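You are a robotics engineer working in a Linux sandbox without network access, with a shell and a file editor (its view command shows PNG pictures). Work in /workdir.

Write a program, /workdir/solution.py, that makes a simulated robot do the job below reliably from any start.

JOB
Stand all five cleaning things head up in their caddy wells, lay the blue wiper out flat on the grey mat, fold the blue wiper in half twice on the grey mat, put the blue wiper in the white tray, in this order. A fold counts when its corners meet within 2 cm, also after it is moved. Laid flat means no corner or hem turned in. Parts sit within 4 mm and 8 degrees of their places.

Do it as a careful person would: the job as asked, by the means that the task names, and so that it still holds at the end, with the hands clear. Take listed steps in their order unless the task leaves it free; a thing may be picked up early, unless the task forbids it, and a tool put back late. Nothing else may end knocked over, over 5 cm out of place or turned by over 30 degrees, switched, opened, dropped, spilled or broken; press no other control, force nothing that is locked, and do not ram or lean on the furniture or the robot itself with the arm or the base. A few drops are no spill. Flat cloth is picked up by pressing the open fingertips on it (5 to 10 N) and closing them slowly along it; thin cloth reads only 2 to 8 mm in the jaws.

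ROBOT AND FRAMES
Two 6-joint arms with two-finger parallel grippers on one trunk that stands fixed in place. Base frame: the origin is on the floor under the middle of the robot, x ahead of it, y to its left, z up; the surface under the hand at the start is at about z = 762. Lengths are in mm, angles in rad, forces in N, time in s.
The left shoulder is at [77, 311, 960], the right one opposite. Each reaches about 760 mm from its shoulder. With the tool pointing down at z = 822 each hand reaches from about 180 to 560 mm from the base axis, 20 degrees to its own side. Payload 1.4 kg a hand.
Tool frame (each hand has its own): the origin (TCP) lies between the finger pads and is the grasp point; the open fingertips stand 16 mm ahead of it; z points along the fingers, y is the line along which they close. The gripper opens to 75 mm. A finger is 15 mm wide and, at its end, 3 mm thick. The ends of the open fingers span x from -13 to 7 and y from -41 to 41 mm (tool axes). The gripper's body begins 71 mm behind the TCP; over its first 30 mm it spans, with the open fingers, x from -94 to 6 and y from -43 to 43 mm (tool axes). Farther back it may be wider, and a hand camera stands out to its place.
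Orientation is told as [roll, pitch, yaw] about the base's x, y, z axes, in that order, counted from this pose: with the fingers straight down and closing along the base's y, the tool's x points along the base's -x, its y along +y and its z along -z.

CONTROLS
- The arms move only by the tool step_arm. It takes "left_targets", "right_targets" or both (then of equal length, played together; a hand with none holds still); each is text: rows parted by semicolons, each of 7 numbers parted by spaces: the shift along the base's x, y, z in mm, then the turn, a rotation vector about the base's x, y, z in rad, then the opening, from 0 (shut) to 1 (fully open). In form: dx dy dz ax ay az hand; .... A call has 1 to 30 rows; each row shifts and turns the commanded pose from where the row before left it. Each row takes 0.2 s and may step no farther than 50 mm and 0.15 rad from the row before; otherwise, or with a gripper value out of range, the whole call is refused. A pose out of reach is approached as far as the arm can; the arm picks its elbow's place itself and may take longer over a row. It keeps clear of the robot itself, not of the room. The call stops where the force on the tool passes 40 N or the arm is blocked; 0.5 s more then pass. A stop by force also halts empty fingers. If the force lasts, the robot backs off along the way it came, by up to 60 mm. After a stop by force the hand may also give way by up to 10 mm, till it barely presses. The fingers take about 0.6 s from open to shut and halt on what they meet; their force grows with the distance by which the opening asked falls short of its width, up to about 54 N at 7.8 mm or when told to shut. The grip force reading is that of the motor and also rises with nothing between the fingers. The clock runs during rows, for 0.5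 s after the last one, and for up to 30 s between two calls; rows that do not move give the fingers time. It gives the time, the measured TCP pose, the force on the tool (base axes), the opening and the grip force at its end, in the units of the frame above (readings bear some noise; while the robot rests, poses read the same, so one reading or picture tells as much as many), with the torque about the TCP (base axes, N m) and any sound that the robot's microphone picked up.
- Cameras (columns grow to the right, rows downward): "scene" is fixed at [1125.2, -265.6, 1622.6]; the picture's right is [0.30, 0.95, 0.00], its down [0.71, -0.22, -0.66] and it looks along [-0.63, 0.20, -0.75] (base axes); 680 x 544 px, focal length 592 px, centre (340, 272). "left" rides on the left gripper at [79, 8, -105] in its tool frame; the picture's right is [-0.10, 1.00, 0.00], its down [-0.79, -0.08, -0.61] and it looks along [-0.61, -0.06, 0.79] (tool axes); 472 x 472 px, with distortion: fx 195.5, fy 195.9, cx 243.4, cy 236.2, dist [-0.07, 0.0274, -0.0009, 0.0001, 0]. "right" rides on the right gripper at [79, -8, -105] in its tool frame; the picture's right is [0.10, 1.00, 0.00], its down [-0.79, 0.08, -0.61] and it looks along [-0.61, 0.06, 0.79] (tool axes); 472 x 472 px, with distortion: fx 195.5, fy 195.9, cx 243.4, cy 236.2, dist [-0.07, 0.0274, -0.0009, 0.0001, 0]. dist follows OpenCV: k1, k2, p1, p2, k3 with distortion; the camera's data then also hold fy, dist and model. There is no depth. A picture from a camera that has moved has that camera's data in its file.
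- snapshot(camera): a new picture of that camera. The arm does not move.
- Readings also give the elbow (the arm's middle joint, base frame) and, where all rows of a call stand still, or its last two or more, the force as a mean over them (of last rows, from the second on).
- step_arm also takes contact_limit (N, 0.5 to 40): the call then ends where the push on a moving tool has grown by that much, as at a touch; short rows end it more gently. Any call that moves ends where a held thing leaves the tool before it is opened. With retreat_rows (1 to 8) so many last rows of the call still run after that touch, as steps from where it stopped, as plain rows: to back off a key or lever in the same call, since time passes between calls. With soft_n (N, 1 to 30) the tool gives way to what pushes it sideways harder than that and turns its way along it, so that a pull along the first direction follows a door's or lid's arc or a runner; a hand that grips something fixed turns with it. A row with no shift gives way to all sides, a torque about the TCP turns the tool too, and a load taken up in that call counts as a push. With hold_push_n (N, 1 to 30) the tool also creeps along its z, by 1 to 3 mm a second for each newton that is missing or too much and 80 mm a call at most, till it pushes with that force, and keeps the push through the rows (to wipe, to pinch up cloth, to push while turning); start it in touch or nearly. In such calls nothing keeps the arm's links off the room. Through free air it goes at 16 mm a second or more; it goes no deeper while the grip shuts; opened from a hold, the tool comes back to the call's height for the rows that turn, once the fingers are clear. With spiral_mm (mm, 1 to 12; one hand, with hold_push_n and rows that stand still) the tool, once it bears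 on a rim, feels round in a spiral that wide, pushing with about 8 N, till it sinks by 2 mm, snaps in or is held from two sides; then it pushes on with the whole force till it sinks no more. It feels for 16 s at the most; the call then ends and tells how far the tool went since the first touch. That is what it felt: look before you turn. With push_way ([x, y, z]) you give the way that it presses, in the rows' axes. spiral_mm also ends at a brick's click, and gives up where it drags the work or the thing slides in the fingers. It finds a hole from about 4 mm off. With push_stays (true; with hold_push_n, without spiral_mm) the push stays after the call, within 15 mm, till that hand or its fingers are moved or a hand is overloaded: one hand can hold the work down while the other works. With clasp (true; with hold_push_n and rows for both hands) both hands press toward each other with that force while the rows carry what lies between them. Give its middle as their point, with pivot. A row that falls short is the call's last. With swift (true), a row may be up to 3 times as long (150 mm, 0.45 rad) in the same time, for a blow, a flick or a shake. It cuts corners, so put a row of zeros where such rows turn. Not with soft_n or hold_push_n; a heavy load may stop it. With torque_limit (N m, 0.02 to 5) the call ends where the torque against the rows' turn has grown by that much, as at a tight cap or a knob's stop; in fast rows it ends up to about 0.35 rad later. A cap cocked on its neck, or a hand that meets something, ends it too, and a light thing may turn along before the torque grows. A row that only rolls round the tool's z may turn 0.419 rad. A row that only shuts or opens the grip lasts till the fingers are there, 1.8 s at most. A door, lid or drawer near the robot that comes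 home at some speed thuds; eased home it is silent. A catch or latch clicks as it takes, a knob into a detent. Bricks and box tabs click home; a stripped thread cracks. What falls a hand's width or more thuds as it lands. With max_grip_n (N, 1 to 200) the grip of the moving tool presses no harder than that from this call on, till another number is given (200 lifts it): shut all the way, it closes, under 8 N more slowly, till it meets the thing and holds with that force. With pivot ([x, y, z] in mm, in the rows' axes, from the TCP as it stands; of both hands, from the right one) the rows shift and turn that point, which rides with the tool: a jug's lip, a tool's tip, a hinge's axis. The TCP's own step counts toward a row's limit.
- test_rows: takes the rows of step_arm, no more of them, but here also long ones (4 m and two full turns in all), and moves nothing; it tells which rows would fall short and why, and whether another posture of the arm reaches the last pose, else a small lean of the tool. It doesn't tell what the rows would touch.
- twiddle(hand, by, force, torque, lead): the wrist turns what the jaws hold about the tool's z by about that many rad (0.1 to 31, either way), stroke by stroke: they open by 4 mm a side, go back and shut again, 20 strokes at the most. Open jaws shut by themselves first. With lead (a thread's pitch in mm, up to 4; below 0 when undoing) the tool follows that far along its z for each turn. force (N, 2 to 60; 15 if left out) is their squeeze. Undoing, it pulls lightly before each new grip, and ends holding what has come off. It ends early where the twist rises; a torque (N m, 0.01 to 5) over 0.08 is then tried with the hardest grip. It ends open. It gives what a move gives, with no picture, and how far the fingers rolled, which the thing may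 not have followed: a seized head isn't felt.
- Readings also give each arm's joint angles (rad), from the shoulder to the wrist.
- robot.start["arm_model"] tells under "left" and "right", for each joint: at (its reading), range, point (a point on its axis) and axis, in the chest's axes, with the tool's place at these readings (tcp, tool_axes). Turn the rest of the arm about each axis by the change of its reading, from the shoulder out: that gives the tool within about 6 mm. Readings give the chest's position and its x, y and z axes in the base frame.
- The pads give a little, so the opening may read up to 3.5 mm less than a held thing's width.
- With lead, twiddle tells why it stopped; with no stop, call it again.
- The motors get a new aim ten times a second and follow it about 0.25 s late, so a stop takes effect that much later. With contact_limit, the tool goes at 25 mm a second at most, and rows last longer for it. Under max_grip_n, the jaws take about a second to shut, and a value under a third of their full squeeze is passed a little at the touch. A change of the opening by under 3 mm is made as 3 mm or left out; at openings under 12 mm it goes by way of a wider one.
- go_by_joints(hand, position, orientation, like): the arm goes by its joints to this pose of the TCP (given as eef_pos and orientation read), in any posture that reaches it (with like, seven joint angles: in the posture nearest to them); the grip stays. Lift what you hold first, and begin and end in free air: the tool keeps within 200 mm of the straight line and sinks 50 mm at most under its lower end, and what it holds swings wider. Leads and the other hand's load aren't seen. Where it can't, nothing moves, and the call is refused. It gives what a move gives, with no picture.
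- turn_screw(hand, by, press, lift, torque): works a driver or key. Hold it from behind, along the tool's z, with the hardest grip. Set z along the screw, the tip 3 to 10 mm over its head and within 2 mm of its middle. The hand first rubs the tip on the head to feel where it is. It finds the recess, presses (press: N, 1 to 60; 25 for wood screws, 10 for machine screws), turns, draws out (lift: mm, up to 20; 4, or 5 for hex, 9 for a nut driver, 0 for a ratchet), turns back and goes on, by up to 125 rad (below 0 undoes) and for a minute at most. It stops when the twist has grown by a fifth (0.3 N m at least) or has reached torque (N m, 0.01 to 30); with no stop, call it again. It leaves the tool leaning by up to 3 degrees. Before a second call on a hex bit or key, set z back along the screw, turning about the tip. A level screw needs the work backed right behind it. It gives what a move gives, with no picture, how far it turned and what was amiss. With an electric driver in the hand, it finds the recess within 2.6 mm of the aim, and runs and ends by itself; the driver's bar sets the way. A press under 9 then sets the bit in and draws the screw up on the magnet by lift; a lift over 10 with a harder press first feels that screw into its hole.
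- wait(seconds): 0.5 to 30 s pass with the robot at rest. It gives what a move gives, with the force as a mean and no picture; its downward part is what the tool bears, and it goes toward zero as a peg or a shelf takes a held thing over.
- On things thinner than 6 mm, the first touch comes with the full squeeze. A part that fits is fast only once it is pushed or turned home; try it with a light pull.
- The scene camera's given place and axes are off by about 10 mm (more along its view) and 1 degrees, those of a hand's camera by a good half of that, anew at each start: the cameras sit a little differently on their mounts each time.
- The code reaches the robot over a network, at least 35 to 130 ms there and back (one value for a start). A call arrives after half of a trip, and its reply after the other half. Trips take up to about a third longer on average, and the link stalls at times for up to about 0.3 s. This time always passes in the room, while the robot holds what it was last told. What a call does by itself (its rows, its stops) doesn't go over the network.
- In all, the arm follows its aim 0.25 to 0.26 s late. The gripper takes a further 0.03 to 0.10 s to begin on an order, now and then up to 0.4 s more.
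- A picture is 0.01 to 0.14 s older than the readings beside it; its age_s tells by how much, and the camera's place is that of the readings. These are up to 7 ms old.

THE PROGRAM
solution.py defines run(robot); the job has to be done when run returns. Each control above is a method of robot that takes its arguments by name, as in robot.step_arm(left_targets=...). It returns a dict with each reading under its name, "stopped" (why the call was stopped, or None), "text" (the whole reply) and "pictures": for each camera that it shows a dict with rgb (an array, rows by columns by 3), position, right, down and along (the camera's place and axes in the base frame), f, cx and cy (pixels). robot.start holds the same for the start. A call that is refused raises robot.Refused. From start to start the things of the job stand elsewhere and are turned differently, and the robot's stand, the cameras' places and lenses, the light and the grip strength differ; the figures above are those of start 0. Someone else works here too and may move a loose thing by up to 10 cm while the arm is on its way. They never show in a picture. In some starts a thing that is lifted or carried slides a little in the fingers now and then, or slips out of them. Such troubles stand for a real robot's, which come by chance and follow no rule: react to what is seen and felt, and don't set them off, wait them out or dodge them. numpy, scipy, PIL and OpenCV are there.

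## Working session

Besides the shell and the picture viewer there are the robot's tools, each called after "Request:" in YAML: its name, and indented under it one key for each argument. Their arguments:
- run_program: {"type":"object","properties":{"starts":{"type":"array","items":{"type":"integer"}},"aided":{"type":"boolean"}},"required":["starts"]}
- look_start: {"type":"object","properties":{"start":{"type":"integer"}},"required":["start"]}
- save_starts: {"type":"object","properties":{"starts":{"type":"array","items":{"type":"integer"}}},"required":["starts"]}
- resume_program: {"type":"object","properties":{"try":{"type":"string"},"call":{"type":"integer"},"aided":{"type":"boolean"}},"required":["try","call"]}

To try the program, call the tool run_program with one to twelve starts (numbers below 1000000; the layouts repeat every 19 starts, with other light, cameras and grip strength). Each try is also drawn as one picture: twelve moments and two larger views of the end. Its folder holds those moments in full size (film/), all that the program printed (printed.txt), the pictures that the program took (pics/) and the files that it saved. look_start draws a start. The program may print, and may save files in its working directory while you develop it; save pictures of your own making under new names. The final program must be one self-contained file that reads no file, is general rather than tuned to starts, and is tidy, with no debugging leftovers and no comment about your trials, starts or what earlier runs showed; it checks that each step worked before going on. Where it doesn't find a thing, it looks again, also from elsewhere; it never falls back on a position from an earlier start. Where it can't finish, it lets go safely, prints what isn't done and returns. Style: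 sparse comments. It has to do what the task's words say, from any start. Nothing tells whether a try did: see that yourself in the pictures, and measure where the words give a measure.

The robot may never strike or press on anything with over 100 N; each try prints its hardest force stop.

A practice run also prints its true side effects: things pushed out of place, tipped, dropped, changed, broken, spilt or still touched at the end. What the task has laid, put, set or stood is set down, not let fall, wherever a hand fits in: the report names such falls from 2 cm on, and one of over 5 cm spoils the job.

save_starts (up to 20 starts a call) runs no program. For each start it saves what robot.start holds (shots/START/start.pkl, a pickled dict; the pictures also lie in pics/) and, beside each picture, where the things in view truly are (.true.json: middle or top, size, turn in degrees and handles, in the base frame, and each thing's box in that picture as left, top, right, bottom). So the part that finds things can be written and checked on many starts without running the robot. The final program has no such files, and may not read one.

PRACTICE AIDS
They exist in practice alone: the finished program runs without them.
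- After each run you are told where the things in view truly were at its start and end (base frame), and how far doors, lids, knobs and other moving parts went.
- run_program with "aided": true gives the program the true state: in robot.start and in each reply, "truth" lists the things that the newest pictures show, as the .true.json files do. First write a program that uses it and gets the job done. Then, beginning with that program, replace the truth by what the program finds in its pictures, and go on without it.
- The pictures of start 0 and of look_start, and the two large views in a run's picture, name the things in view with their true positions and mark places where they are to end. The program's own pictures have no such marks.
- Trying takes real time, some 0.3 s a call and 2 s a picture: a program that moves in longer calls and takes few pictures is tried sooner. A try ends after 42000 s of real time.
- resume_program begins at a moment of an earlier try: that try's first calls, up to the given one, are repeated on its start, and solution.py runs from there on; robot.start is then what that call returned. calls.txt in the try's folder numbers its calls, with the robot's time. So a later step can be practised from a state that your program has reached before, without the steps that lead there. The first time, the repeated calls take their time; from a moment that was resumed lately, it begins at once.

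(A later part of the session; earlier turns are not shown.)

```bash
cd /workdir && cat src/cloth.py
```

```text
SIDE = 294.0
# The fingertips close along `out`; with a share of 1 only the finger on that side travels.
Pinch = namedtuple("Pinch", "point out width share force tilt", defaults=(0.0, 8.5, 0.0))


def upright(yaw):
    return tool_pose((0, 0, 0), yaw)


def yaw_of(T):
    return bearing(level(T[:3, 1])) - np.pi / 2


class Wiper:
    """Handles the blue wiper and lays it out flat."""

    def __init__(self, rig):
        self.rig, self.left, self.right = rig, rig.left, rig.right
        self.mat = rig.mat.pose[:3, 3]
        self.sideways = dict.fromkeys((self.right, self.left), -np.pi / 2)
        self.sheet, self.holds, self.doubled = None, {}, False
        self.random, self.doubt = np.random.default_rng(0), 0

    def survey(self, z=MAT_TOP):
        self.rig.park()
        STATE["tag"] = "survey"  #DBG
        return self.glance(z)

    def glance(self, z):
        self.sheet = Sheet(self.rig.look("scene"), [body for name, body in self.rig.solids.items() if name != "tray"], z)
        report(self)  #DBG
        return self.sheet

    def stances(self, arm, pinch, facing):
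        """Ways for this hand to make the pinch, best first: cost and the poses above, at and after it."""
        found = []
        yaws = bearing(pinch.out) + vec(-1, 1) * np.pi / 2
        for yaw in yaws if facing is None else yaws[np.cos(yaws - facing) > 0]:
            for lean in (0, 0.1, -0.1, 0.2, -0.2, 0.3, -0.3, 0.4, -0.4, 0.5, 0.6, 0.7):
                T = at_tip(pinch.point, rot(pinch.tilt * np.cross(Z, pinch.out)) @ tool_pose((0, 0, 0), yaw, lean, yaw)[:3, :3])
                poses = np.array([shifted(T, 65 * Z), T, shifted(T, -pinch.out * pinch.share * pinch.width / 2)])
                if arm.reaches(poses, 0.08).all() and arm.reaches(arm.pushing(T, -pinch.force * Z), 0) and room(arm.balls(poses, pinch.width), self.rig.solids.values()).min() > 8:
                    found.append((abs(lean) + 0.1 * abs(arm.joints_for(T)[5]), poses))
        return sorted(found, key=lambda stance: stance[0])

    def choose(self, pinches, yaws=None):
        options = [[(cost, arm, poses) for cost, poses in self.stances(arm, pinch, (yaws or {}).get(arm))] for arm, pinch in pinches.items()]
        holding = [arm.balls([arm.aim]) for arm in self.holds if arm not in pinches]
        for choice in sorted(itertools.product(*options), key=lambda choice: sum(option[0] for option in choice)):
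            balls = [arm.balls(poses, 45) for _, arm, poses in choice] + holding
            if len(balls) == 1 or apart(*balls).min() > 15:
                return {arm: poses for _, arm, poses in choice}
        return None

    def approach(self, aim, arms, yaws):
        """Brings the hands over the places that aim(sheet) names, and corrects these by a look from there."""
        rig, wanted = self.rig, lambda: {arm: pinch for arm, pinch in aim(self.sheet).items() if arm in arms}
        for arm in rig.arms.values():
            if arm not in arms and arm not in self.holds:
                rig.park(arm)
        pinches = wanted()
        poses = self.choose(pinches, yaws)
        for _ in range(3):
            if not poses:
                raise Trouble("the hands can't get at the blue wiper")
            for arm, pinch in pinches.items():
                rig.travel(arm, poses[arm][0], pinch.width / 75)
            STATE["tag"] = "hover"  #DBG
            for arm, pinch in pinches.items():
                self.sheet.refine(rig.learn(arm), pinch.point)
            planned, pinches = pinches, wanted()
            log("refined", [pinches[arm].point - planned[arm].point for arm in pinches])  #DBG
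            poses = self.choose(pinches, {arm: yaw_of(poses[arm][1]) for arm in poses})
            if poses and all(norm(pinches[arm].point - planned[arm].point) < 25 for arm in pinches):
                return pinches, poses
        raise Trouble("the blue wiper isn't where it was seen")

    def take(self, aim, yaws=None):
        arms = list(aim(self.sheet))
        for harder in range(3):
            pinches, poses = self.approach(aim, arms, yaws)
            self.pinch({arm: pinch._replace(force=pinch.force + harder) for arm, pinch in pinches.items()}, poses)
            arms = [arm for arm in arms if arm.gap < 0.5]
            if not arms:
                return
            for arm in arms:
                del self.holds[arm]
        raise Trouble("the fingers don't get hold of the blue wiper")

    def lower(self, goals, height=12):
        """Comes down to just over the poses; gives how far each hand has to aim aside to get there."""
        above = {arm: shifted(goal, height * Z) for arm, goal in goals.items()}
        self.rig.move(above, 20)
        self.rig.settle(above, 2.0, 2)
        return {arm: level(tip_of(arm.aim) - tip_of(above[arm])) for arm in goals}

    def pinch(self, pinches, poses):
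        """Presses the fingertips on the cloth and closes them along it, so that it rises between them."""
        rig, lags = self.rig, self.lower({arm: poses[arm][1] for arm in poses})
        # Rows without any shift would wait for the fingers.
        pushes = {arm: [shifted(arm.pushing(T, -pinch.force * Z), lags[arm] - k % 2 * 0.2 * Z)
                        for k, T in enumerate([poses[arm][1], *between(*poses[arm][1:], 7)])] for arm, pinch in pinches.items()}
        rig.move({arm: [shifted(poses[arm][1], lags[arm]), pushes[arm][0]] for arm in poses}, 8)
        STATE["tag"] = "pressed"; [log("pressed", arm.side, arm.tip - pinches[arm].point, arm.force) for arm in poses]  #DBG
        for rows in (7, 4, 2):
            closing = {arm: np.linspace(arm.opening, 0, rows + 1)[1:] for arm in poses}
            if rig.play({arm: path[-rows:] for arm, path in pushes.items()}, closing):
                break
        self.holds.update({arm: (pinches[arm], poses[arm][2]) for arm in poses})
        rig.grip({arm: 0.0 for arm in poses}, 3 if any(arm.opening for arm in poses) else 1)
        rig.move({arm: shifted(poses[arm][2], 25 * Z) for arm in poses}, 12)
        STATE["tag"] = "lifted"; [(self.rig.look(arm.side), log("lifted", arm.side, "GAP", arm.gap)) for arm in poses]  #DBG

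    def check_holds(self):
        if any(arm.gap < 0.5 for arm in self.holds):
            raise Trouble("the fingers don't hold the blue wiper")

    def route(self, goals, speed=20, square=False, starts=None):
        return {arm: leaned(arm, path, square) for arm, path in self.rig.plan(goals, speed, starts).items()}

    def carry(self, goals, speed=20, square=False):
        paths = self.route(goals, speed, square)
        if not self.rig.allows(paths, -4):
            raise Trouble("there is no room to carry the blue wiper")
        for _ in range(3):
            finished = self.rig.play(paths)
            self.check_holds()
            if finished:
                return
            if max(norm(arm.force) for arm in paths) > 25:
                break
            done = sum(np.linalg.norm(tip_of(path) - arm.tip, axis=1) for arm, path in paths.items()).argmin()
            paths = {arm: path[done:] for arm, path in paths.items()}
        raise Trouble("the arms were stopped with the blue wiper")

    def first_allowed(self, options, square=False, margin=10):
        """The first of these lists of poses that the arms can follow."""
        for goals in options:
            if self.rig.allows(self.route(goals, 45, square, {arm: poses[0] for arm, poses in goals.items()}), margin):
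                return goals
        raise Trouble("there is no room to lay the blue wiper down")

    def unpinch(self):
        """Opens the fingers along the surface, which draws the pleat between them flat again."""
        rig, paths, openings = self.rig, {}, {}
        for arm in self.holds:
            pinch, taken = self.holds[arm]
            out = unit(level(arm.aim[:3, :3] @ taken[:3, :3].T @ pinch.out))
            down = shifted(arm.aim, (pinch.point[2] - tip_of(arm.aim)[2]) * Z)
            paths[arm] = [arm.pushing(shifted(down, out * pinch.share * pinch.width * k / 16), -4 * Z) for k in (0, 0, *range(9))]
            openings[arm] = np.r_[0, 0, np.linspace(0, pinch.width / 75, 9)]
        rig.play(paths, openings)
        STATE["tag"] = "opened"; [rig.look(arm.side) for arm in paths]  #DBG
        self.withdraw(*paths)

    def withdraw(self, *arms):
        openings = {arm: np.maximum(arm.opening, (0, 0, 0.3, 0.6)) for arm in arms}
        self.rig.play({arm: leaned(arm, between(arm.aim, shifted(arm.aim, 60 * Z), 4)) for arm in arms}, openings)
        for arm in arms:
            del self.holds[arm]

    def let_go(self):
        """Leaves the wiper to one hand, which lays it down over the mat."""
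        rig, arms = self.rig, sorted(self.holds, key=lambda arm: (arm.gap > 0.5, -arm.sign))
        for arm in arms:
            if arm is arms[-1] and arm.gap > 0.5 and arm.tip[2] > MAT_TOP + 40:
                spots = (vec(0, -30, max(arm.tip[2] - MAT_TOP, 200)), vec(-20, 60, 60), vec(-30, 130, 12))
                rig.play(self.route({arm: [at_tip(self.place() + spot * vec(1, arm.sign, 1), upright(0)) for spot in spots]}, 25))
            rig.grip({arm: 0.5}, 3)
            rig.play(self.route({arm: shifted(arm.aim, vec(0, 30 * arm.sign, 50))}, 15))
            del self.holds[arm]
            rig.park(arm)

    def tighten(self, expected, square=False):
        """Moves the hands apart until the cloth between them is taut; gives their distance."""
        for _ in range(14):
            way = unit(level(self.left.tip - self.right.tip))
            self.carry({arm: shifted(arm.aim, way * arm.sign * 8) for arm in self.holds}, square=square)
            span = norm(self.left.tip - self.right.tip)
            if norm(tip_of(self.left.aim) - tip_of(self.right.aim)) - span > (14 if span > expected else 26):
                break
        log("span %.0f" % span, self.left.force, self.right.force)  #DBG
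        return span

    @staticmethod
    def along_edge(sheet, corner, turn):
        """A pinch on the edge, a little way counter-clockwise from a corner."""
        along = unit(sheet.ring[(corner.index + 45) % len(sheet.ring)] - corner.point)
        inward = np.cross(Z, along)
        return Pinch(sheet.edge_point(corner.point + 75 * along, -inward) + (16 + 18 * abs(turn)) * inward, rot(turn * Z) @ -along, 54)

    def hang_up(self, top):
        """Lifts the wiper high with the right hand, by its edge, so that no corner is crushed."""
        arm = self.right
        tips = sorted(self.sheet.corners, key=lambda corner: 25 * corner.angle - corner.point[1] + self.random.normal(0, self.doubt))
        # The broad sides of the fingers face away from the heap, or they would clamp its folds.
        facing = lambda pinch: {arm: bearing(np.cross(Z, pinch.out))}

        def handy(sheet, point, leeway):
            pinch = lambda turn: self.along_edge(sheet, sheet.corner_near(point), turn)
            able = lambda turn: all(self.choose({arm: pinch(turn + more)}, facing(pinch(turn))) for more in {-leeway, leeway})
            return next(map(pinch, filter(able, (0, -0.2, 0.2, -0.4, 0.4, -0.6, -0.8))), None)

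        tip, first = next(((tip, pinch) for tip in tips if (pinch := handy(self.sheet, tip.point, 0.12))), (None, None))
        if not tip:
            raise Trouble("the right hand can't get at the blue wiper's edge")
        judge(self, "drag", tip.point)  #DBG
        self.take(lambda sheet: {arm: handy(sheet, tip.point, 0) or first}, facing(first))
        halfway = at_tip((arm.tip + top) / 2 + 80 * Z, upright(wrap(yaw_of(arm.aim)) / 2))
        self.carry({arm: [shifted(arm.aim, 100 * Z), halfway, at_tip(top, upright(-0.5))]}, 30)

    def hanging(self, view, centre):
        """The hanging wiper's picture, cast on an upright plane through this point; and that plane's level axis."""
        across = unit(np.cross(centre - view.eye, Z))
        heights, runs = np.arange(MAT_TOP + 40, self.right.tip[2] - 90, 2.0), np.arange(-130, 131, 2.0)
        grid = level(centre) + heights[:, None, None] * Z + runs[:, None] * across
        labels, count = ndimage.label(view.evidence(grid, "wiper")[0] > 0.5)
        if not count:
            raise Trouble("the hanging wiper isn't in sight")
        return grid[labels == 1 + np.bincount(labels.ravel())[1:].argmax()], across

    def lowest(self, views, guess):
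        """Where the views' rays through the wiper's lowest point meet, and by how much they miss."""
        rays = []
        for view in views:
            points = self.hanging(view, guess)[0]
            rays.append(unit(points[points[:, 2] < points[:, 2].min() + 5].mean(0) - view.eye))
        asides = [np.eye(3) - np.outer(ray, ray) for ray in rays]
        tip = np.linalg.solve(sum(asides) + 0.003 * np.eye(3), sum(aside @ view.eye for aside, view in zip(asides, views)) + 0.003 * guess)
        return tip, max(norm(aside @ (tip - view.eye)) for aside, view in zip(asides, views))

    def section(self, views, point):
        """The middle, the length and the heading of the wiper's level section near this point."""
        axes, ends = [], []
        for view in views:
            points, across = self.hanging(view, point)
            runs = (points[np.abs(points[:, 2] - point[2]) < 4] - point) @ across
            if not len(runs):
                raise Trouble("the hanging wiper isn't in sight")
            axes.append(across[:2])
            ends.append((runs.min(), runs.max()))
        middle = np.linalg.lstsq(np.r_[axes, 0.2 * np.eye(2)], np.r_[np.mean(ends, 1), 0, 0], rcond=None)[0]
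        widths = np.ptp(ends, axis=1)
        chords = [(length, way) for length in range(50, 101, 10) for way in np.arange(-2.7, 0.4, 0.1)]
        length, way = min(chords, key=lambda chord: norm(np.hypot(chord[0] * (axes @ heading(chord[1])[:2]), 22) - widths) + abs(chord[0] - 75) / 5)
        log("NOTE section", widths.round(), middle.round(), length, round(way, 1))  #DBG
        return point + vec(*middle, 0), length, way

    def catch(self):
        """Takes the hanging wiper in the left hand, by its edge just above the lowest corner."""
        rig, arm, views, tip = self.rig, self.left, [], self.right.tip - 300 * Z
        facing = lambda point, way, back: at_tip(point - back * heading(way), tool_pose((0, 0, 0), way, 1.4, way)[:3, :3])
        STATE["tag"] = "air"  #DBG
        for way in (-1.7, -0.5, -1.1):
            rig.travel(arm, facing(tip + 60 * Z, way, 125), 1.0)
            rig.wait(0.5)
            views.append(rig.look(arm.side))
            tip, miss = self.lowest(views, tip)
        rig.look("scene"); log("NOTE tip", (tip - self.right.tip).round(), "miss %.0f" % miss, (own_corners(rig) - tip).round().astype(int).tolist())  #DBG
        middle, length, way = self.section(views, tip + 48 * Z)
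        edge = middle - (length / 2 - 20) * heading(way)
        way = np.clip(way, -1.7, -0.6)
        rig.travel(arm, facing(edge, way, 70))
        rig.settle({arm: facing(edge, way, 70)}, 3, 1)
        rig.move({arm: shifted(arm.aim, 70 * heading(way))}, 14)
        rig.look(arm.side)  #DBG
        rig.grip({arm: 0.0}, 6)
        rig.look(arm.side); log("NOTE caught", arm.gap, (own_corners(rig) - arm.tip).round().astype(int).tolist() if rig.look("scene") else "")  #DBG
        if arm.gap > 0.5:
            self.holds[arm] = None
        return arm in self.holds

    def lay(self, way, yaws, square, aside=(0, 0)):
        """Hangs the wiper taut between the hands and draws it down on the mat, going ahead (1) or back (-1)."""
        def poses(spots, span):
            splays = [np.interp(spot[2] - MAT_TOP, (40, 250), (0, 0.25)) for spot in spots]
            return {arm: [at_tip(spot + arm.sign * span / 2 * Y, rot(-arm.sign * splay * X) @ upright(yaws[arm])[:3, :3])
                          for spot, splay in zip(spots, splays)] for arm in yaws}

        span, middle = norm(self.left.tip - self.right.tip), vec(400, self.mat[1] - 15, MAT_TOP)
        rises = (poses([middle + vec(dx, 0, z), middle + 320 * Z], span) for z in (200, 120) for dx in (0, 50, -50))
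        rise = self.first_allowed(({arm: [arm.aim, shifted(arm.aim, 50 * Z), *path] for arm, path in rise.items()} for rise in rises), square, 0)
        self.carry(rise, 25, square)
        span = self.tighten(SIDE - 82, square)
        STATE["tag"] = "hang"; self.rig.look("scene")  #DBG
        shifts = ((0, 0), (15, 0), (-15, 0), (0, -15), (30, 0), (-30, 0), (-15, -25), (15, -25), (0, -50))
        steps = lambda drag: ((SIDE + drag, SIDE + 2), (SIDE + drag - 70, SIDE - 26), (drag - 10, 45), (drag - 45, 20), (0, 6))
        lays = self.first_allowed((poses([self.place(dx, dy) + vec(*aside, 0) + vec(way * (SIDE / 2 - 10 - back), 0, z) for back, z in steps(drag)], span)
                                   for drag in (100, 80, 60) for dx, dy in shifts), square, 5)
        self.carry(lays, 20, square)
        STATE["tag"] = "down"; self.rig.look("scene")  #DBG

    def place(self, dx=0, dy=0):
        """Where on the mat the wiper is to lie: within easy reach, and away from the caddy."""
        caddy = self.rig.solids["caddy"]
        crowded = caddy.gap(self.mat + np.outer(np.linspace(-150, 150, 7), X) + vec(0, SIDE / 2, 10)).min() < 110
        return self.mat + vec(np.clip(430 - self.mat[0], -15, 15) + dx, (-28 if crowded else np.clip(-self.mat[1], -12, 12)) + dy, 0)

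    def pair(self, first, second):
        """Pinches at two points that close along the line between them."""
        right, left = sorted((first, second), key=lambda point: point[1])
        share = np.clip((norm(left - right) - 165) / 45, 0, 1)
        return {self.right: Pinch(right, unit(right - left), 45, share), self.left: Pinch(left, unit(left - right), 45, share)}

    def at_hem(self, sheet, first, second):
        """Pinches on the edge between two corners, which follow each other counter-clockwise."""
        first, second = (sheet.corner_near(point).point for point in (first, second))
        along = unit(second - first)
        edges = [sheet.edge_point(point, np.cross(along, Z)) for point in (first + 31 * along, second - 31 * along)]
        return self.pair(*(edge + 11 * np.cross(Z, along) for edge in edges))

    def hems(self):
        """Pairs of corners that may be the ends of a clean hem, the likeliest first."""
        sheet, found = self.sheet, []
        for a, b in itertools.permutations(sheet.corners, 2):
            along, edge = b.point - a.point, sheet.stretch(a.index, b.index)
            bulge = np.cross(edge - a.point, unit(along))[:, 2]
            if 230 < norm(along) < SIDE + 30 and len(edge) * sheet.CELL < 1.5 * norm(along) and abs(unit(along)[1]) > 0.4:
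                cost = (abs(norm(along) - SIDE) / 40 + np.abs(np.r_[bulge[:30], bulge[-30:]]).max() / 15 + np.ptp(bulge) / 70
                        + sum(max(0, abs(corner.angle - 1.55) - 0.15) for corner in (a, b)) * 2 + 0.1 * (along[1] < 0))
                if self.doubled:
                    # The crease lies nearest, and a true corner has trailed farthest.
                    cost += (sheet.ring[:, 0].max() - max(a.point[0], b.point[0])) / 40 + 0.8 * (along[0] > 30) + 3 * (along[1] < 0)
                found.append((cost, a.point, b.point))
        return sorted(found, key=lambda hem: hem[0])

    def on_mat(self, points=None, margin=0):
        return (np.abs(apply(inv(self.rig.mat.pose), self.sheet.ring if points is None else points)[:, :2]) < MAT_HALF - margin).all()

    def nearer_first(self, point):
        return sorted(self.rig.arms.values(), key=lambda arm: -arm.sign * point[1])

    def examine(self, corners):
        """Improves the outline round these corners by a close look at each."""
        rig = self.rig
        for corner in sorted(corners, key=lambda corner: -corner[0]):
            arm = self.nearer_first(corner)[0]
            far = corner[0] > self.sheet.middle[0]
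            goals = (leaned(arm, at_tip(corner + vec(-20 if far else 75, 0, z), upright(0)))[0] for z in (60, 100, 140))
            goal = next((goal for goal in goals if room(arm.balls([goal], 75), rig.solids.values()).min() > 12), None)
            if goal is not None:
                if apart(arm.balls([goal], 75), rig.other(arm).balls([rig.other(arm).aim])).min() < 60:
                    rig.park(rig.other(arm))
                rig.travel(arm, goal, 1.0)
                STATE["tag"] = "examine"  #DBG
                self.sheet.refine(rig.learn(arm), corner, 130)

    def stance(self, pinch, arms):
        return next(((arm, stances[0][1]) for arm in arms if (stances := self.stances(arm, pinch, None))), (None, None))

    def iron(self, corner, out, reach):
        """Pins the cloth with one finger, sweeps a turned-up corner outward with the other and presses it down."""
        rig, width, tilt = self.rig, min(75, reach - 6), 0.15
        pinch = Pinch(corner - (reach - width / 2 - 9) * out, out, width, 1 + 18 / width, 4, -tilt)
        arm, poses = self.stance(pinch, self.nearer_first(corner))
        if not arm:
            return
        _, end, begin = poses
        rig.park(rig.other(arm))
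        rig.travel(arm, leaned(arm, shifted(begin, 65 * Z))[0], 0.0)
        STATE["tag"] = "hover"; rig.look(arm.side)  #DBG
        lag = self.lower({arm: begin}, 25)[arm]
        swept = shifted(end, width / 2 * tilt * Z)
        flat = at_tip(tip_of(end), rot((tilt + 0.03) * np.cross(Z, out)) @ end[:3, :3])
        pushes = [arm.pushing(T, -pinch.force * Z) for T in [begin, begin, *between(begin, swept, 8), *between(swept, flat, 3), flat, flat]]
        path = np.array([shifted(T, lag) for T in [*between(shifted(begin, 25 * Z), begin, 3), *pushes]])
        rig.play({arm: leaned(arm, path, True, 0.02)}, {arm: np.r_[[0] * 4, np.linspace(0, 1, 9), [1] * 5] * width / 75})
        STATE["tag"] = "opened"; rig.look(arm.side); log("ironed", arm.tip - tip_of(flat), arm.force)  #DBG
        rig.play(self.route({arm: shifted(arm.aim, 65 * Z)}, 15))

    def flaws(self):
        """How far the spread wiper is from flat: in size, along its hems, and at each corner as seen from two sides."""
        blunt = self.sheet.misfit(SIDE, SIDE)[2]
        self.examine(self.sheet.quad())
        size, stray, closer = self.sheet.misfit(SIDE, SIDE)
        log("NOTE flaws", round(size), round(stray), blunt.round(), closer.round(), "true", miss_of(self))  #DBG
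        return size, stray, np.sort([blunt, closer], 0)

    def across(self, sheet, share):
        """Pinches on the left and right hems, this share of the way from the near corners to the far ones."""
        corners, pinches = sheet.quad(), {}
        for arm, near, far in ((self.right, *corners[:2]), (self.left, *corners[:1:-1])):
            along = unit(far - near)
            out = arm.sign * np.cross(Z, along)
            point = sheet.edge_point(near + share * (far - near), out) - (16 - 4 * arm.sign) * out
            pinches[arm] = Pinch(point, heading(max(bearing(along), bearing(point - arm.chain.base) - 0.45)), 42)
        return pinches

    def abreast(self, yaws, spots, span, lean=0.3):
        """Poses with the hands to the left and right of these spots, tilted ahead as they near the level z = 0."""
        tilts = [np.interp(spot[2], (30, 120), (0.7, 0)) for spot in spots]
        leans = {self.right: 0.3, self.left: lean} if yaws is self.sideways else dict.fromkeys(yaws, 0)
        return {arm: [at_tip(spot + arm.sign * span / 2 * Y, rot(-tilt * Y) @ tool_pose((0, 0, 0), yaw, leans[arm], -arm.sign * np.pi / 2)[:3, :3])
                      for spot, tilt in zip(spots, tilts)] for arm, yaw in yaws.items()}

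    def lay_doubled(self, yaws, drop, ends=None):
        """Draws the hanging wiper taut and lays it down toward the robot, doubled along the line between the hands."""
        def lay(lean, drag, end):
            steps = ((drop + drag, drop + 7), (drop + drag - 80, drop - 21), (drag - 35, 40), (drag - 70, 20), (0, 8))
            spots = np.array([vec(back, 0, z) for back, z in steps])
            if slanting:
                # A corner hangs beyond each hand: the left one is trailed out sideways, the right one is kept off the mat.
                spots += [(0, 20, 0), (0, 20, 0), (0, 20, 25), (0, -5, 15), (0, -40, 3)]
            paths = self.abreast(yaws, spots, span, lean)
            paths[self.right] = [shifted(T, slanting * z * Z) for T, z in zip(paths[self.right], (0, 0, 25, 40, 52))]
            return {arm: end @ [*path, shifted(path[-1], vec(0, 45 * arm.sign, 7))] for arm, path in paths.items()}

        slanting, span = yaws is not self.sideways, self.tighten(SIDE - 34) + 5
        STATE["tag"] = "hang"; self.rig.look("scene")  #DBG
        if ends is None:
            x, y = max(self.mat[0] - 170, 315), min(self.place()[1], self.mat[1] - np.clip(self.mat[1] / 2, -12, 42))
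            ends = [pose((x + dx, y + dy, MAT_TOP)) for dx in (0, 15, 30, 50) for dy in (0, 15, -10, 30, -30, 55, -55)]
        paths = self.first_allowed((lay(lean, drag, end) for drag in (110, 95, 80, 60) for end in ends for lean in (0.3, 0.05)), False, 4)
        self.carry({arm: path[:-1] for arm, path in paths.items()}, 18)
        STATE["tag"] = "down"; self.rig.look("scene")  #DBG

    def slip_off(self, *arms):
        """Draws the fingers sideways off the crease."""
        left = unit(level(self.left.tip - self.right.tip))
        paths = self.route({arm: [arm.aim, shifted(arm.aim, 45 * arm.sign * left + 7 * Z)] for arm in arms}, 8)
        self.rig.play(paths, {arm: max(0.2, arm.opening) for arm in arms})
        self.withdraw(*arms)
        self.doubled = not self.holds

    def lift_ridge(self, share):
        self.take(lambda sheet: self.across(sheet, share), self.sideways)
        x, y, _ = (self.left.tip + self.right.tip) / 2
        middle = vec(x, min(y, 45), MAT_TOP + share * SIDE + 10)
        self.carry(self.abreast(self.sideways, [middle], norm(self.left.tip - self.right.tip)))

    def lay_slanting(self):
        """Doubles the wiper along a line beside its diagonal, which leaves one whole hem bare."""
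        rig, left, right = self.rig, self.left, self.right
        top, yaws = vec(440, -150, MAT_TOP + 480), {right: -1.2, left: -np.pi / 2}
        self.hang_up(top)
        for spin in (-0.5, 0.5, -1.3, 1.3):
            self.carry({right: at_tip(top, upright(spin))}, 30)
            if self.catch():
                self.carry(self.abreast(yaws, [vec(440, self.mat[1] / 2 - 20, MAT_TOP + 290)], norm(left.tip - right.tip) - 20))
                self.lay_doubled(yaws, 243)
                rig.grip({right: 0.5}, 4)
                return self.slip_off(right, left)
            rig.play(self.route({left: shifted(left.aim, -110 * left.aim[:3, 2])}))
        raise Trouble("the left hand doesn't catch the blue wiper")

    def lay_square(self, limit):
        """Lays the wiper out by its best hem, if there is one that the hands can get at."""
        log("NOTE hems", [round(float(h[0]), 1) for h in self.hems()[:3]])  #DBG
        yaws = {self.right: 0.0, self.left: 0.0}
        for cost, first, second in self.hems():
            if cost < limit and self.choose(self.at_hem(self.sheet, first, second), yaws):
                judge(self, "hem", first, second)  #DBG
                self.take(lambda sheet: self.at_hem(sheet, first, second), yaws)
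                self.doubled = False
                self.lay(np.sign(second[1] - first[1]), yaws, True)
                self.unpinch()
                return True
        return False

    def tidy(self):
        """Irons curled corners; tells whether the wiper then lies flat, and whether a corner stays turned in."""
        for last in (False, True):
            size, stray, (least, most) = self.flaws()
            if last or most.max() < 8:
                break
            for corner, blunt in zip(self.sheet.quad(), most):
                if blunt >= 8:
                    self.iron(corner, unit(corner - self.sheet.middle), np.clip(2 * blunt + 15, 52, 81))
            self.survey()
        turned = least.max() > 8 or most.max() > 15
        return size < 18 and stray < 9 and not turned and self.on_mat(), turned

    def turn_over(self):
        """Brings the underside up, so that what was tucked under can be ironed."""
        self.lift_ridge(0.69)
        self.lay_doubled(self.sideways, 0.69 * SIDE - 21)
        self.slip_off(self.right, self.left)
        self.survey()
        corners = self.sheet.quad()
        self.examine(corners[1:3])
        for k, blunt in zip((1, 2), self.sheet.misfit(SIDE, 0.69 * SIDE)[2][1:3]):
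            log("NOTE turned", k, round(blunt))  #DBG
            if blunt > 9:
                out = unit(unit(corners[k] - corners[k - 1]) + unit(corners[k] - corners[k + 1]))
                self.iron(corners[k], out, np.clip(2 * blunt + 15, 52, 81))
        self.survey()
        self.lay_square(6)

    def spread(self):
        lays = 0
        for _ in range(8):
            try:
                sheet = self.survey()
                checkpoint(self.rig, "spread", doubled=self.doubled, stage=0)  #DBG
                flat, turned = self.tidy() if max(sheet.misfit(SIDE, SIDE)[:2]) < 24 else (False, False)
                if flat:
                    return
                lays += 1
                if lays < 6 and turned and self.choose(self.across(self.sheet, 0.69), self.sideways):
                    self.turn_over()
                elif lays > 4 or sheet.area < (0.4 if self.doubled else 0.75) * SIDE ** 2 or not self.lay_square(2.6):
                    lays = 0
                    self.lay_slanting()
            except Trouble as trouble:
                log("TROUBLE", trouble, why())  #DBG
                self.doubled &= not self.holds
                self.let_go()
            self.doubt = 40
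        self.survey()
        raise Trouble("the blue wiper could not be laid flat")
```

```bash
cd /workdir && cat > sp.sh <<'EOF'
#!/bin/bash
# sp.sh NNN [starts] : compact spreading history
for d in runs/$1_start${2:-*}; do echo "== ${d#runs/}"; grep -E 'SURVEY|CHOICE|TROUBLE|flaws|ironed|span|PAIRS|NOTE turned' $d/dbg.txt | sed -E 's/^\[[0-9]+ (#[0-9]+)\] SURVEY open ([0-9.]+) area [0-9.]+ misfit (\[[^]]*\]).*/\n\1 S\2/; s/^\[[0-9]+ #[0-9]+\] //; s/span ([0-9]+).*/sp\1/; s/ironed.*/iron/; s/ [rl] reach .*//; s/CHOICE //; s/NOTE //; s/\. +/ /g; s/\.\]/]/g; s/ rel .*//' | tr '\n' ' ' | sed -E 's/ +/ /g; s/ #/ | #/g'; echo; done
EOF
chmod +x sp.sh; ./sp.sh 107
```

```text
== 107_start57
 | #221 S0.27 drag [3] [2] sp277 | #263 S0.76 hem [0 1] [4 3] TROUBLE the fingers don't get hold of the blue wiper | #299 S0.75 hem [0 1] [5 2] TROUBLE the fingers don't get hold of the blue wiper | #336 S0.74 hem [0 1] [4 4] sp206 | #365 S0.97 flaws 8 4 [9 6 0 2] [3 6 2 2] true [2 7 5 4] iron | #382 S0.97 flaws 8 4 [7 6 1 2] [2 6 1 2] true [2 7 5 4] sp269 | #415 S0.51 PAIRS 1 [7 9] xy [7 9] | #428 S0.27 PAIRS 2 [13 10 8 5 5 4] xy [13 10 8 4 5 3] | #441 S0.23 | #447 S0.26 PAIRS 2 [11 8 9 5 8 10] xy [11 8 9 5 7 9] TROUBLE SETBACK the blue wiper doesn't lie folded in the tray | #448 S0.26 PAIRS 2 [11 8 9 5 8 10] xy [11 8 9 5 7 9] | #449 S0.26 drag [3] [1] TROUBLE the hanging wiper isn't in sight | #479 S0.15 drag [2] [20] TROUBLE the hanging wiper isn't in sight | #506 S0.16 drag [1] [56] TROUBLE the hanging wiper isn't in sight | #528 S0.19 drag [2] [58] TROUBLE there is no room to carry the blue wiper | #565 S0.2 drag [2] [1] sp267 | #606 S0.5 drag [0] [11] sp301 | #653 S0.54 drag [2] [82] sp229 TROUBLE there is no room to lay the blue wiper down | #699 S0.29 drag [0] [76] sp307 | #745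 S0.61 TROUBLE SETBACK the blue wiper could not be laid flat TROUBLE END the blue wiper could not be laid flat 
== 107_start58
TROUBLE the gel bottle has slipped out of the fingers | #243 S0.23 drag [3] [7] sp279 | #288 S0.38 drag [1] [2] sp320 | #332 S0.52 hem [1 2] [3 2] TROUBLE the fingers don't get hold of the blue wiper | #372 S0.51 drag [3] [2] sp284 | #416 S0.37 drag [1] [2] sp244 | #461 S0.43 drag [3] [3] sp304 | #506 S0.56 hem [2 1] [2 1] sp220 | #536 S0.93 flaws 27 4 [8 4 1 2] [5 7 1 1] true [ 7 6 4 11] hem [0 3] [2 2] sp217 | #572 S0.98 TROUBLE SETBACK the blue wiper could not be laid flat TROUBLE END the blue wiper could not be laid flat 
== 107_start59
 | #192 S0.3 drag [0] [60] sp252 | #233 S0.69 drag [1] [38] sp266 | #291 S0.75 drag [3] [3] sp303 | #353 S0.6 drag [1] [3] sp285 | #396 S0.36 drag [3] [2] sp266 TROUBLE the blue wiper isn't in sight TROUBLE the blue wiper isn't in sight TROUBLE the blue wiper isn't in sight TROUBLE SETBACK the blue wiper isn't in sight TROUBLE END the blue wiper isn't in sight 
== 107_start63
TROUBLE the left hand was stopped TROUBLE the left hand was stopped TROUBLE the left hand was stopped TROUBLE the left hand was stopped TROUBLE the left hand was stopped TROUBLE the left hand was stopped TROUBLE the left hand was stopped TROUBLE the left hand was stopped TROUBLE the left hand was stopped | #368 S0.27 drag [3] [21] sp253 | #410 S0.41 drag [1] [0] sp254 | #463 S0.48 drag [3] [68] sp195 TROUBLE there is no room to lay the blue wiper down | #562 S0.29 drag [1] [31] sp329 | #625 S0.6 hem [2 3] [ 0 11] sp210 | #653 S0.94 flaws 20 11 [ 1 1 13 1] [ 3 2 11 5] true [ 9 5 15 11] iron | #670 S0.94 flaws 21 9 [ 1 1 12 1] [3 2 9 6] true [10 5 14 12] sp264 | #702 S0.69 turned 1 3 turned 2 3 | #709 S0.69 hem [1 0] [2 0] sp220 | #737 S0.97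 flaws 11 6 [ 1 2 3 10] [2 2 4 9] true [4 3 6 9] iron | #755 S0.97 flaws 12 5 [ 2 2 3 10] [2 1 4 6] true [4 2 6 6] sp264 | #788 S0.5 PAIRS 1 [11 3] xy [11 3] | #801 S0.26 PAIRS 2 [ 6 14 9 9 10 19] xy [ 3 9 9 7 8 14] | #814 S0.24 | #820 S0.26 PAIRS 2 [ 5 14 6 10 8 17] xy [ 4 10 6 7 7 13] 
== 107_start64
 | #189 S0.27 drag [3] [35] sp278 | #231 S0.58 hem [2 1] [2 3] sp218 | #258 S0.97 flaws 9 5 [8 2 2 1] [4 3 2 2] true [6 4 3 5] sp265 | #291 S0.5 PAIRS 1 [6 8] xy [6 8] | #299 S0.49 PAIRS drawn [4 5] xy [3 4] | #306 S0.27 PAIRS 2 [ 4 9 7 10 9 5] xy [ 4 9 6 10 9 4] | #318 S0.24 | #324 S0.27 PAIRS 2 [2 7 6 8 8 6] xy [2 7 5 8 7 5] 
== 107_start66
 | #189 S0.32 drag [3] [7] sp302 | #232 S0.58 hem [2 1] [2 3] sp218 | #259 S0.97 flaws 10 5 [9 2 2 1] [8 2 4 1] true [11 7 2 4] iron | #277 S0.97 flaws 11 5 [10 1 2 1] [9 2 4 1] true [12 7 2 4] sp263 | #308 S0.68 turned 1 4 turned 2 2 | #315 S0.68 hem [3 0] [7 4] sp208 | #344 S0.97 flaws 18 4 [ 3 18 4 8] [ 2 19 3 6] true [ 6 39 3 7] iron | #362 S0.97 flaws 17 3 [ 3 19 3 8] [ 2 20 4 7] true [ 4 40 3 7] sp263 | #393 S0.69 turned 1 2 turned 2 4 | #400 S0.69 hem [2 1] [6 1] TROUBLE the hands can't get at the blue wiper | #407 S0.69 hem [2 1] [7 0] TROUBLE the hands can't get at the blue wiper | #414 S0.69 drag [1] [0] sp301 | #460 S0.57 drag [3] [19] sp305 | #504 S0.65 hem [0 1] [11 1] sp218 | #533 S0.97 TROUBLE SETBACK the blue wiper could not be laid flat TROUBLE END the blue wiper could not be laid flat 
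== 107_start68
 | #221 S0.27 drag [3] [30] sp322 | #266 S0.67 hem [2 1] [1 3] sp219 | #294 S0.9 hem [2 1] [3 1] sp221 | #322 S0.95 flaws 39 25 [4 1 1 4] [5 2 5 4] true [ 6 6 37 3] hem [2 1] [6 4] sp219 | #358 S0.93 hem [2 1] [2 4] sp220 | #386 S0.93 drag [0] [3] sp298 | #429 S0.61 hem [3 2] [1 4] sp220 | #456 S0.94 flaws 12 25 [ 4 0 5 25] [ 4 1 4 33] true [ 3 3 3 36] iron | #475 S0.93 flaws 17 14 [ 6 1 5 17] [ 6 1 4 24] true [ 5 3 3 25] sp266 | #508 S0.7 turned 1 3 turned 2 12 iron | #523 S0.69 hem [0 1] [ 1 17] sp206 | #551 S0.97 TROUBLE SETBACK the blue wiper could not be laid flat TROUBLE END the blue wiper could not be laid flat 
== 107_start69
 | #241 S0.27 drag [3] [2] sp264 | #286 S0.5 hem [0 1] [1 3] sp217 | #313 S0.97 flaws 12 6 [8 2 3 3] [7 5 2 3] true [ 8 10 6 7] iron | #330 S0.97 flaws 13 6 [6 2 3 3] [4 4 1 3] true [6 9 6 7] sp268 | #364 S0.5 PAIRS 1 [9 5] xy [9 5] | #372 S0.49 PAIRS drawn [9 6] xy [8 6] | #379 S0.26 PAIRS 2 [ 8 11 8 5 5 9] xy [ 8 10 7 4 1 4] | #391 S0.25 | #397 S0.26 PAIRS 2 [6 8 7 2 6 7] xy [6 8 7 2 5 6] 
== 107_start71
 | #189 S0.25 drag [3] [2] sp311 | #232 S0.6 hem [2 1] [1 2] sp218 | #260 S0.98 flaws 8 5 [7 2 3 1] [6 3 3 1] true [5 4 6 4] sp267 | #294 S0.51 PAIRS 1 [4 8] xy [2 8] | #302 S0.5 PAIRS drawn [4 6] xy [2 6] | #309 S0.27 PAIRS 2 [ 3 9 12 7 11 9] xy [ 2 9 11 7 11 9] | #322 S0.23 | #328 S0.27 PAIRS 2 [ 2 7 12 7 12 10] xy [ 1 7 10 7 11 9] 
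== 107_start73
TROUBLE the caddy isn't where it was seen | #230 S0.28 drag [3] [28] sp297 | #273 S0.59 hem [2 1] [1 3] sp218 | #302 S0.98 flaws 15 7 [7 5 4 1] [4 4 1 2] true [4 6 4 6] sp262 | #336 S0.51 PAIRS 1 [15 9] xy [15 9] | #349 S0.27 PAIRS 2 [ 8 16 24 9 17 12] xy [ 8 16 23 9 16 12] | #362 S0.24 | #368 S0.27 PAIRS 2 [ 6 15 21 9 16 12] xy [ 6 15 21 9 16 12] 
== 107_start74
 | #190 S0.3 drag [3] [8] sp297 | #231 S0.59 hem [2 1] [2 4] sp219 | #259 S0.97 flaws 9 5 [7 4 4 1] [7 3 3 1] true [8 3 4 5] sp265 | #294 S0.5 PAIRS 1 [5 7] xy [4 7] | #307 S0.27 PAIRS 2 [ 4 16 18 15 17 6] xy [ 2 16 17 15 17 4] | #320 S0.21 | #326 S0.23 PAIRS 2 [ 4 20 25 18 23 7] xy [ 2 20 25 17 23 6] TROUBLE SETBACK the blue wiper doesn't lie folded in the tray | #327 S0.23 PAIRS 2 [ 4 20 25 18 23 7] xy [ 2 20 25 17 23 6] | #328 S0.23 drag [0] [6] TROUBLE the hanging wiper isn't in sight | #356 S0.16 drag [2] [132] TROUBLE the hanging wiper isn't in sight | #384 S0.16 drag [3] [33] TROUBLE the hanging wiper isn't in sight | #405 S0.18 drag [0] [161] TROUBLE the hanging wiper isn't in sight | #434 S0.14 drag [0] [25] sp267 | #479 S0.46 hem [1 0] [1 4] sp219 | #507 S0.96 flaws 13 4 [1 2 2 4] [2 2 2 5] true [3 2 3 4] sp266 | #540 S0.5 PAIRS 1 [4 1] xy [4 0] | #553 S0.25 PAIRS 2 [ 7 13 6 6 6 11] xy [ 6 12 6 6 4 9] | #566 S0.2 | #572 S0.21 PAIRS 2 [ 7 8 31 1 38 39] xy [ 7 8 31 1 38 39] TROUBLE SETBACK the blue wiper doesn't lie folded in the tray TROUBLE END the blue wiper doesn't lie folded in the tray 
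== 107_start75
TROUBLE the board brush isn't where it was seen TROUBLE the flux pen has slipped out of the fingers TROUBLE END not in the caddy: board brush 
```

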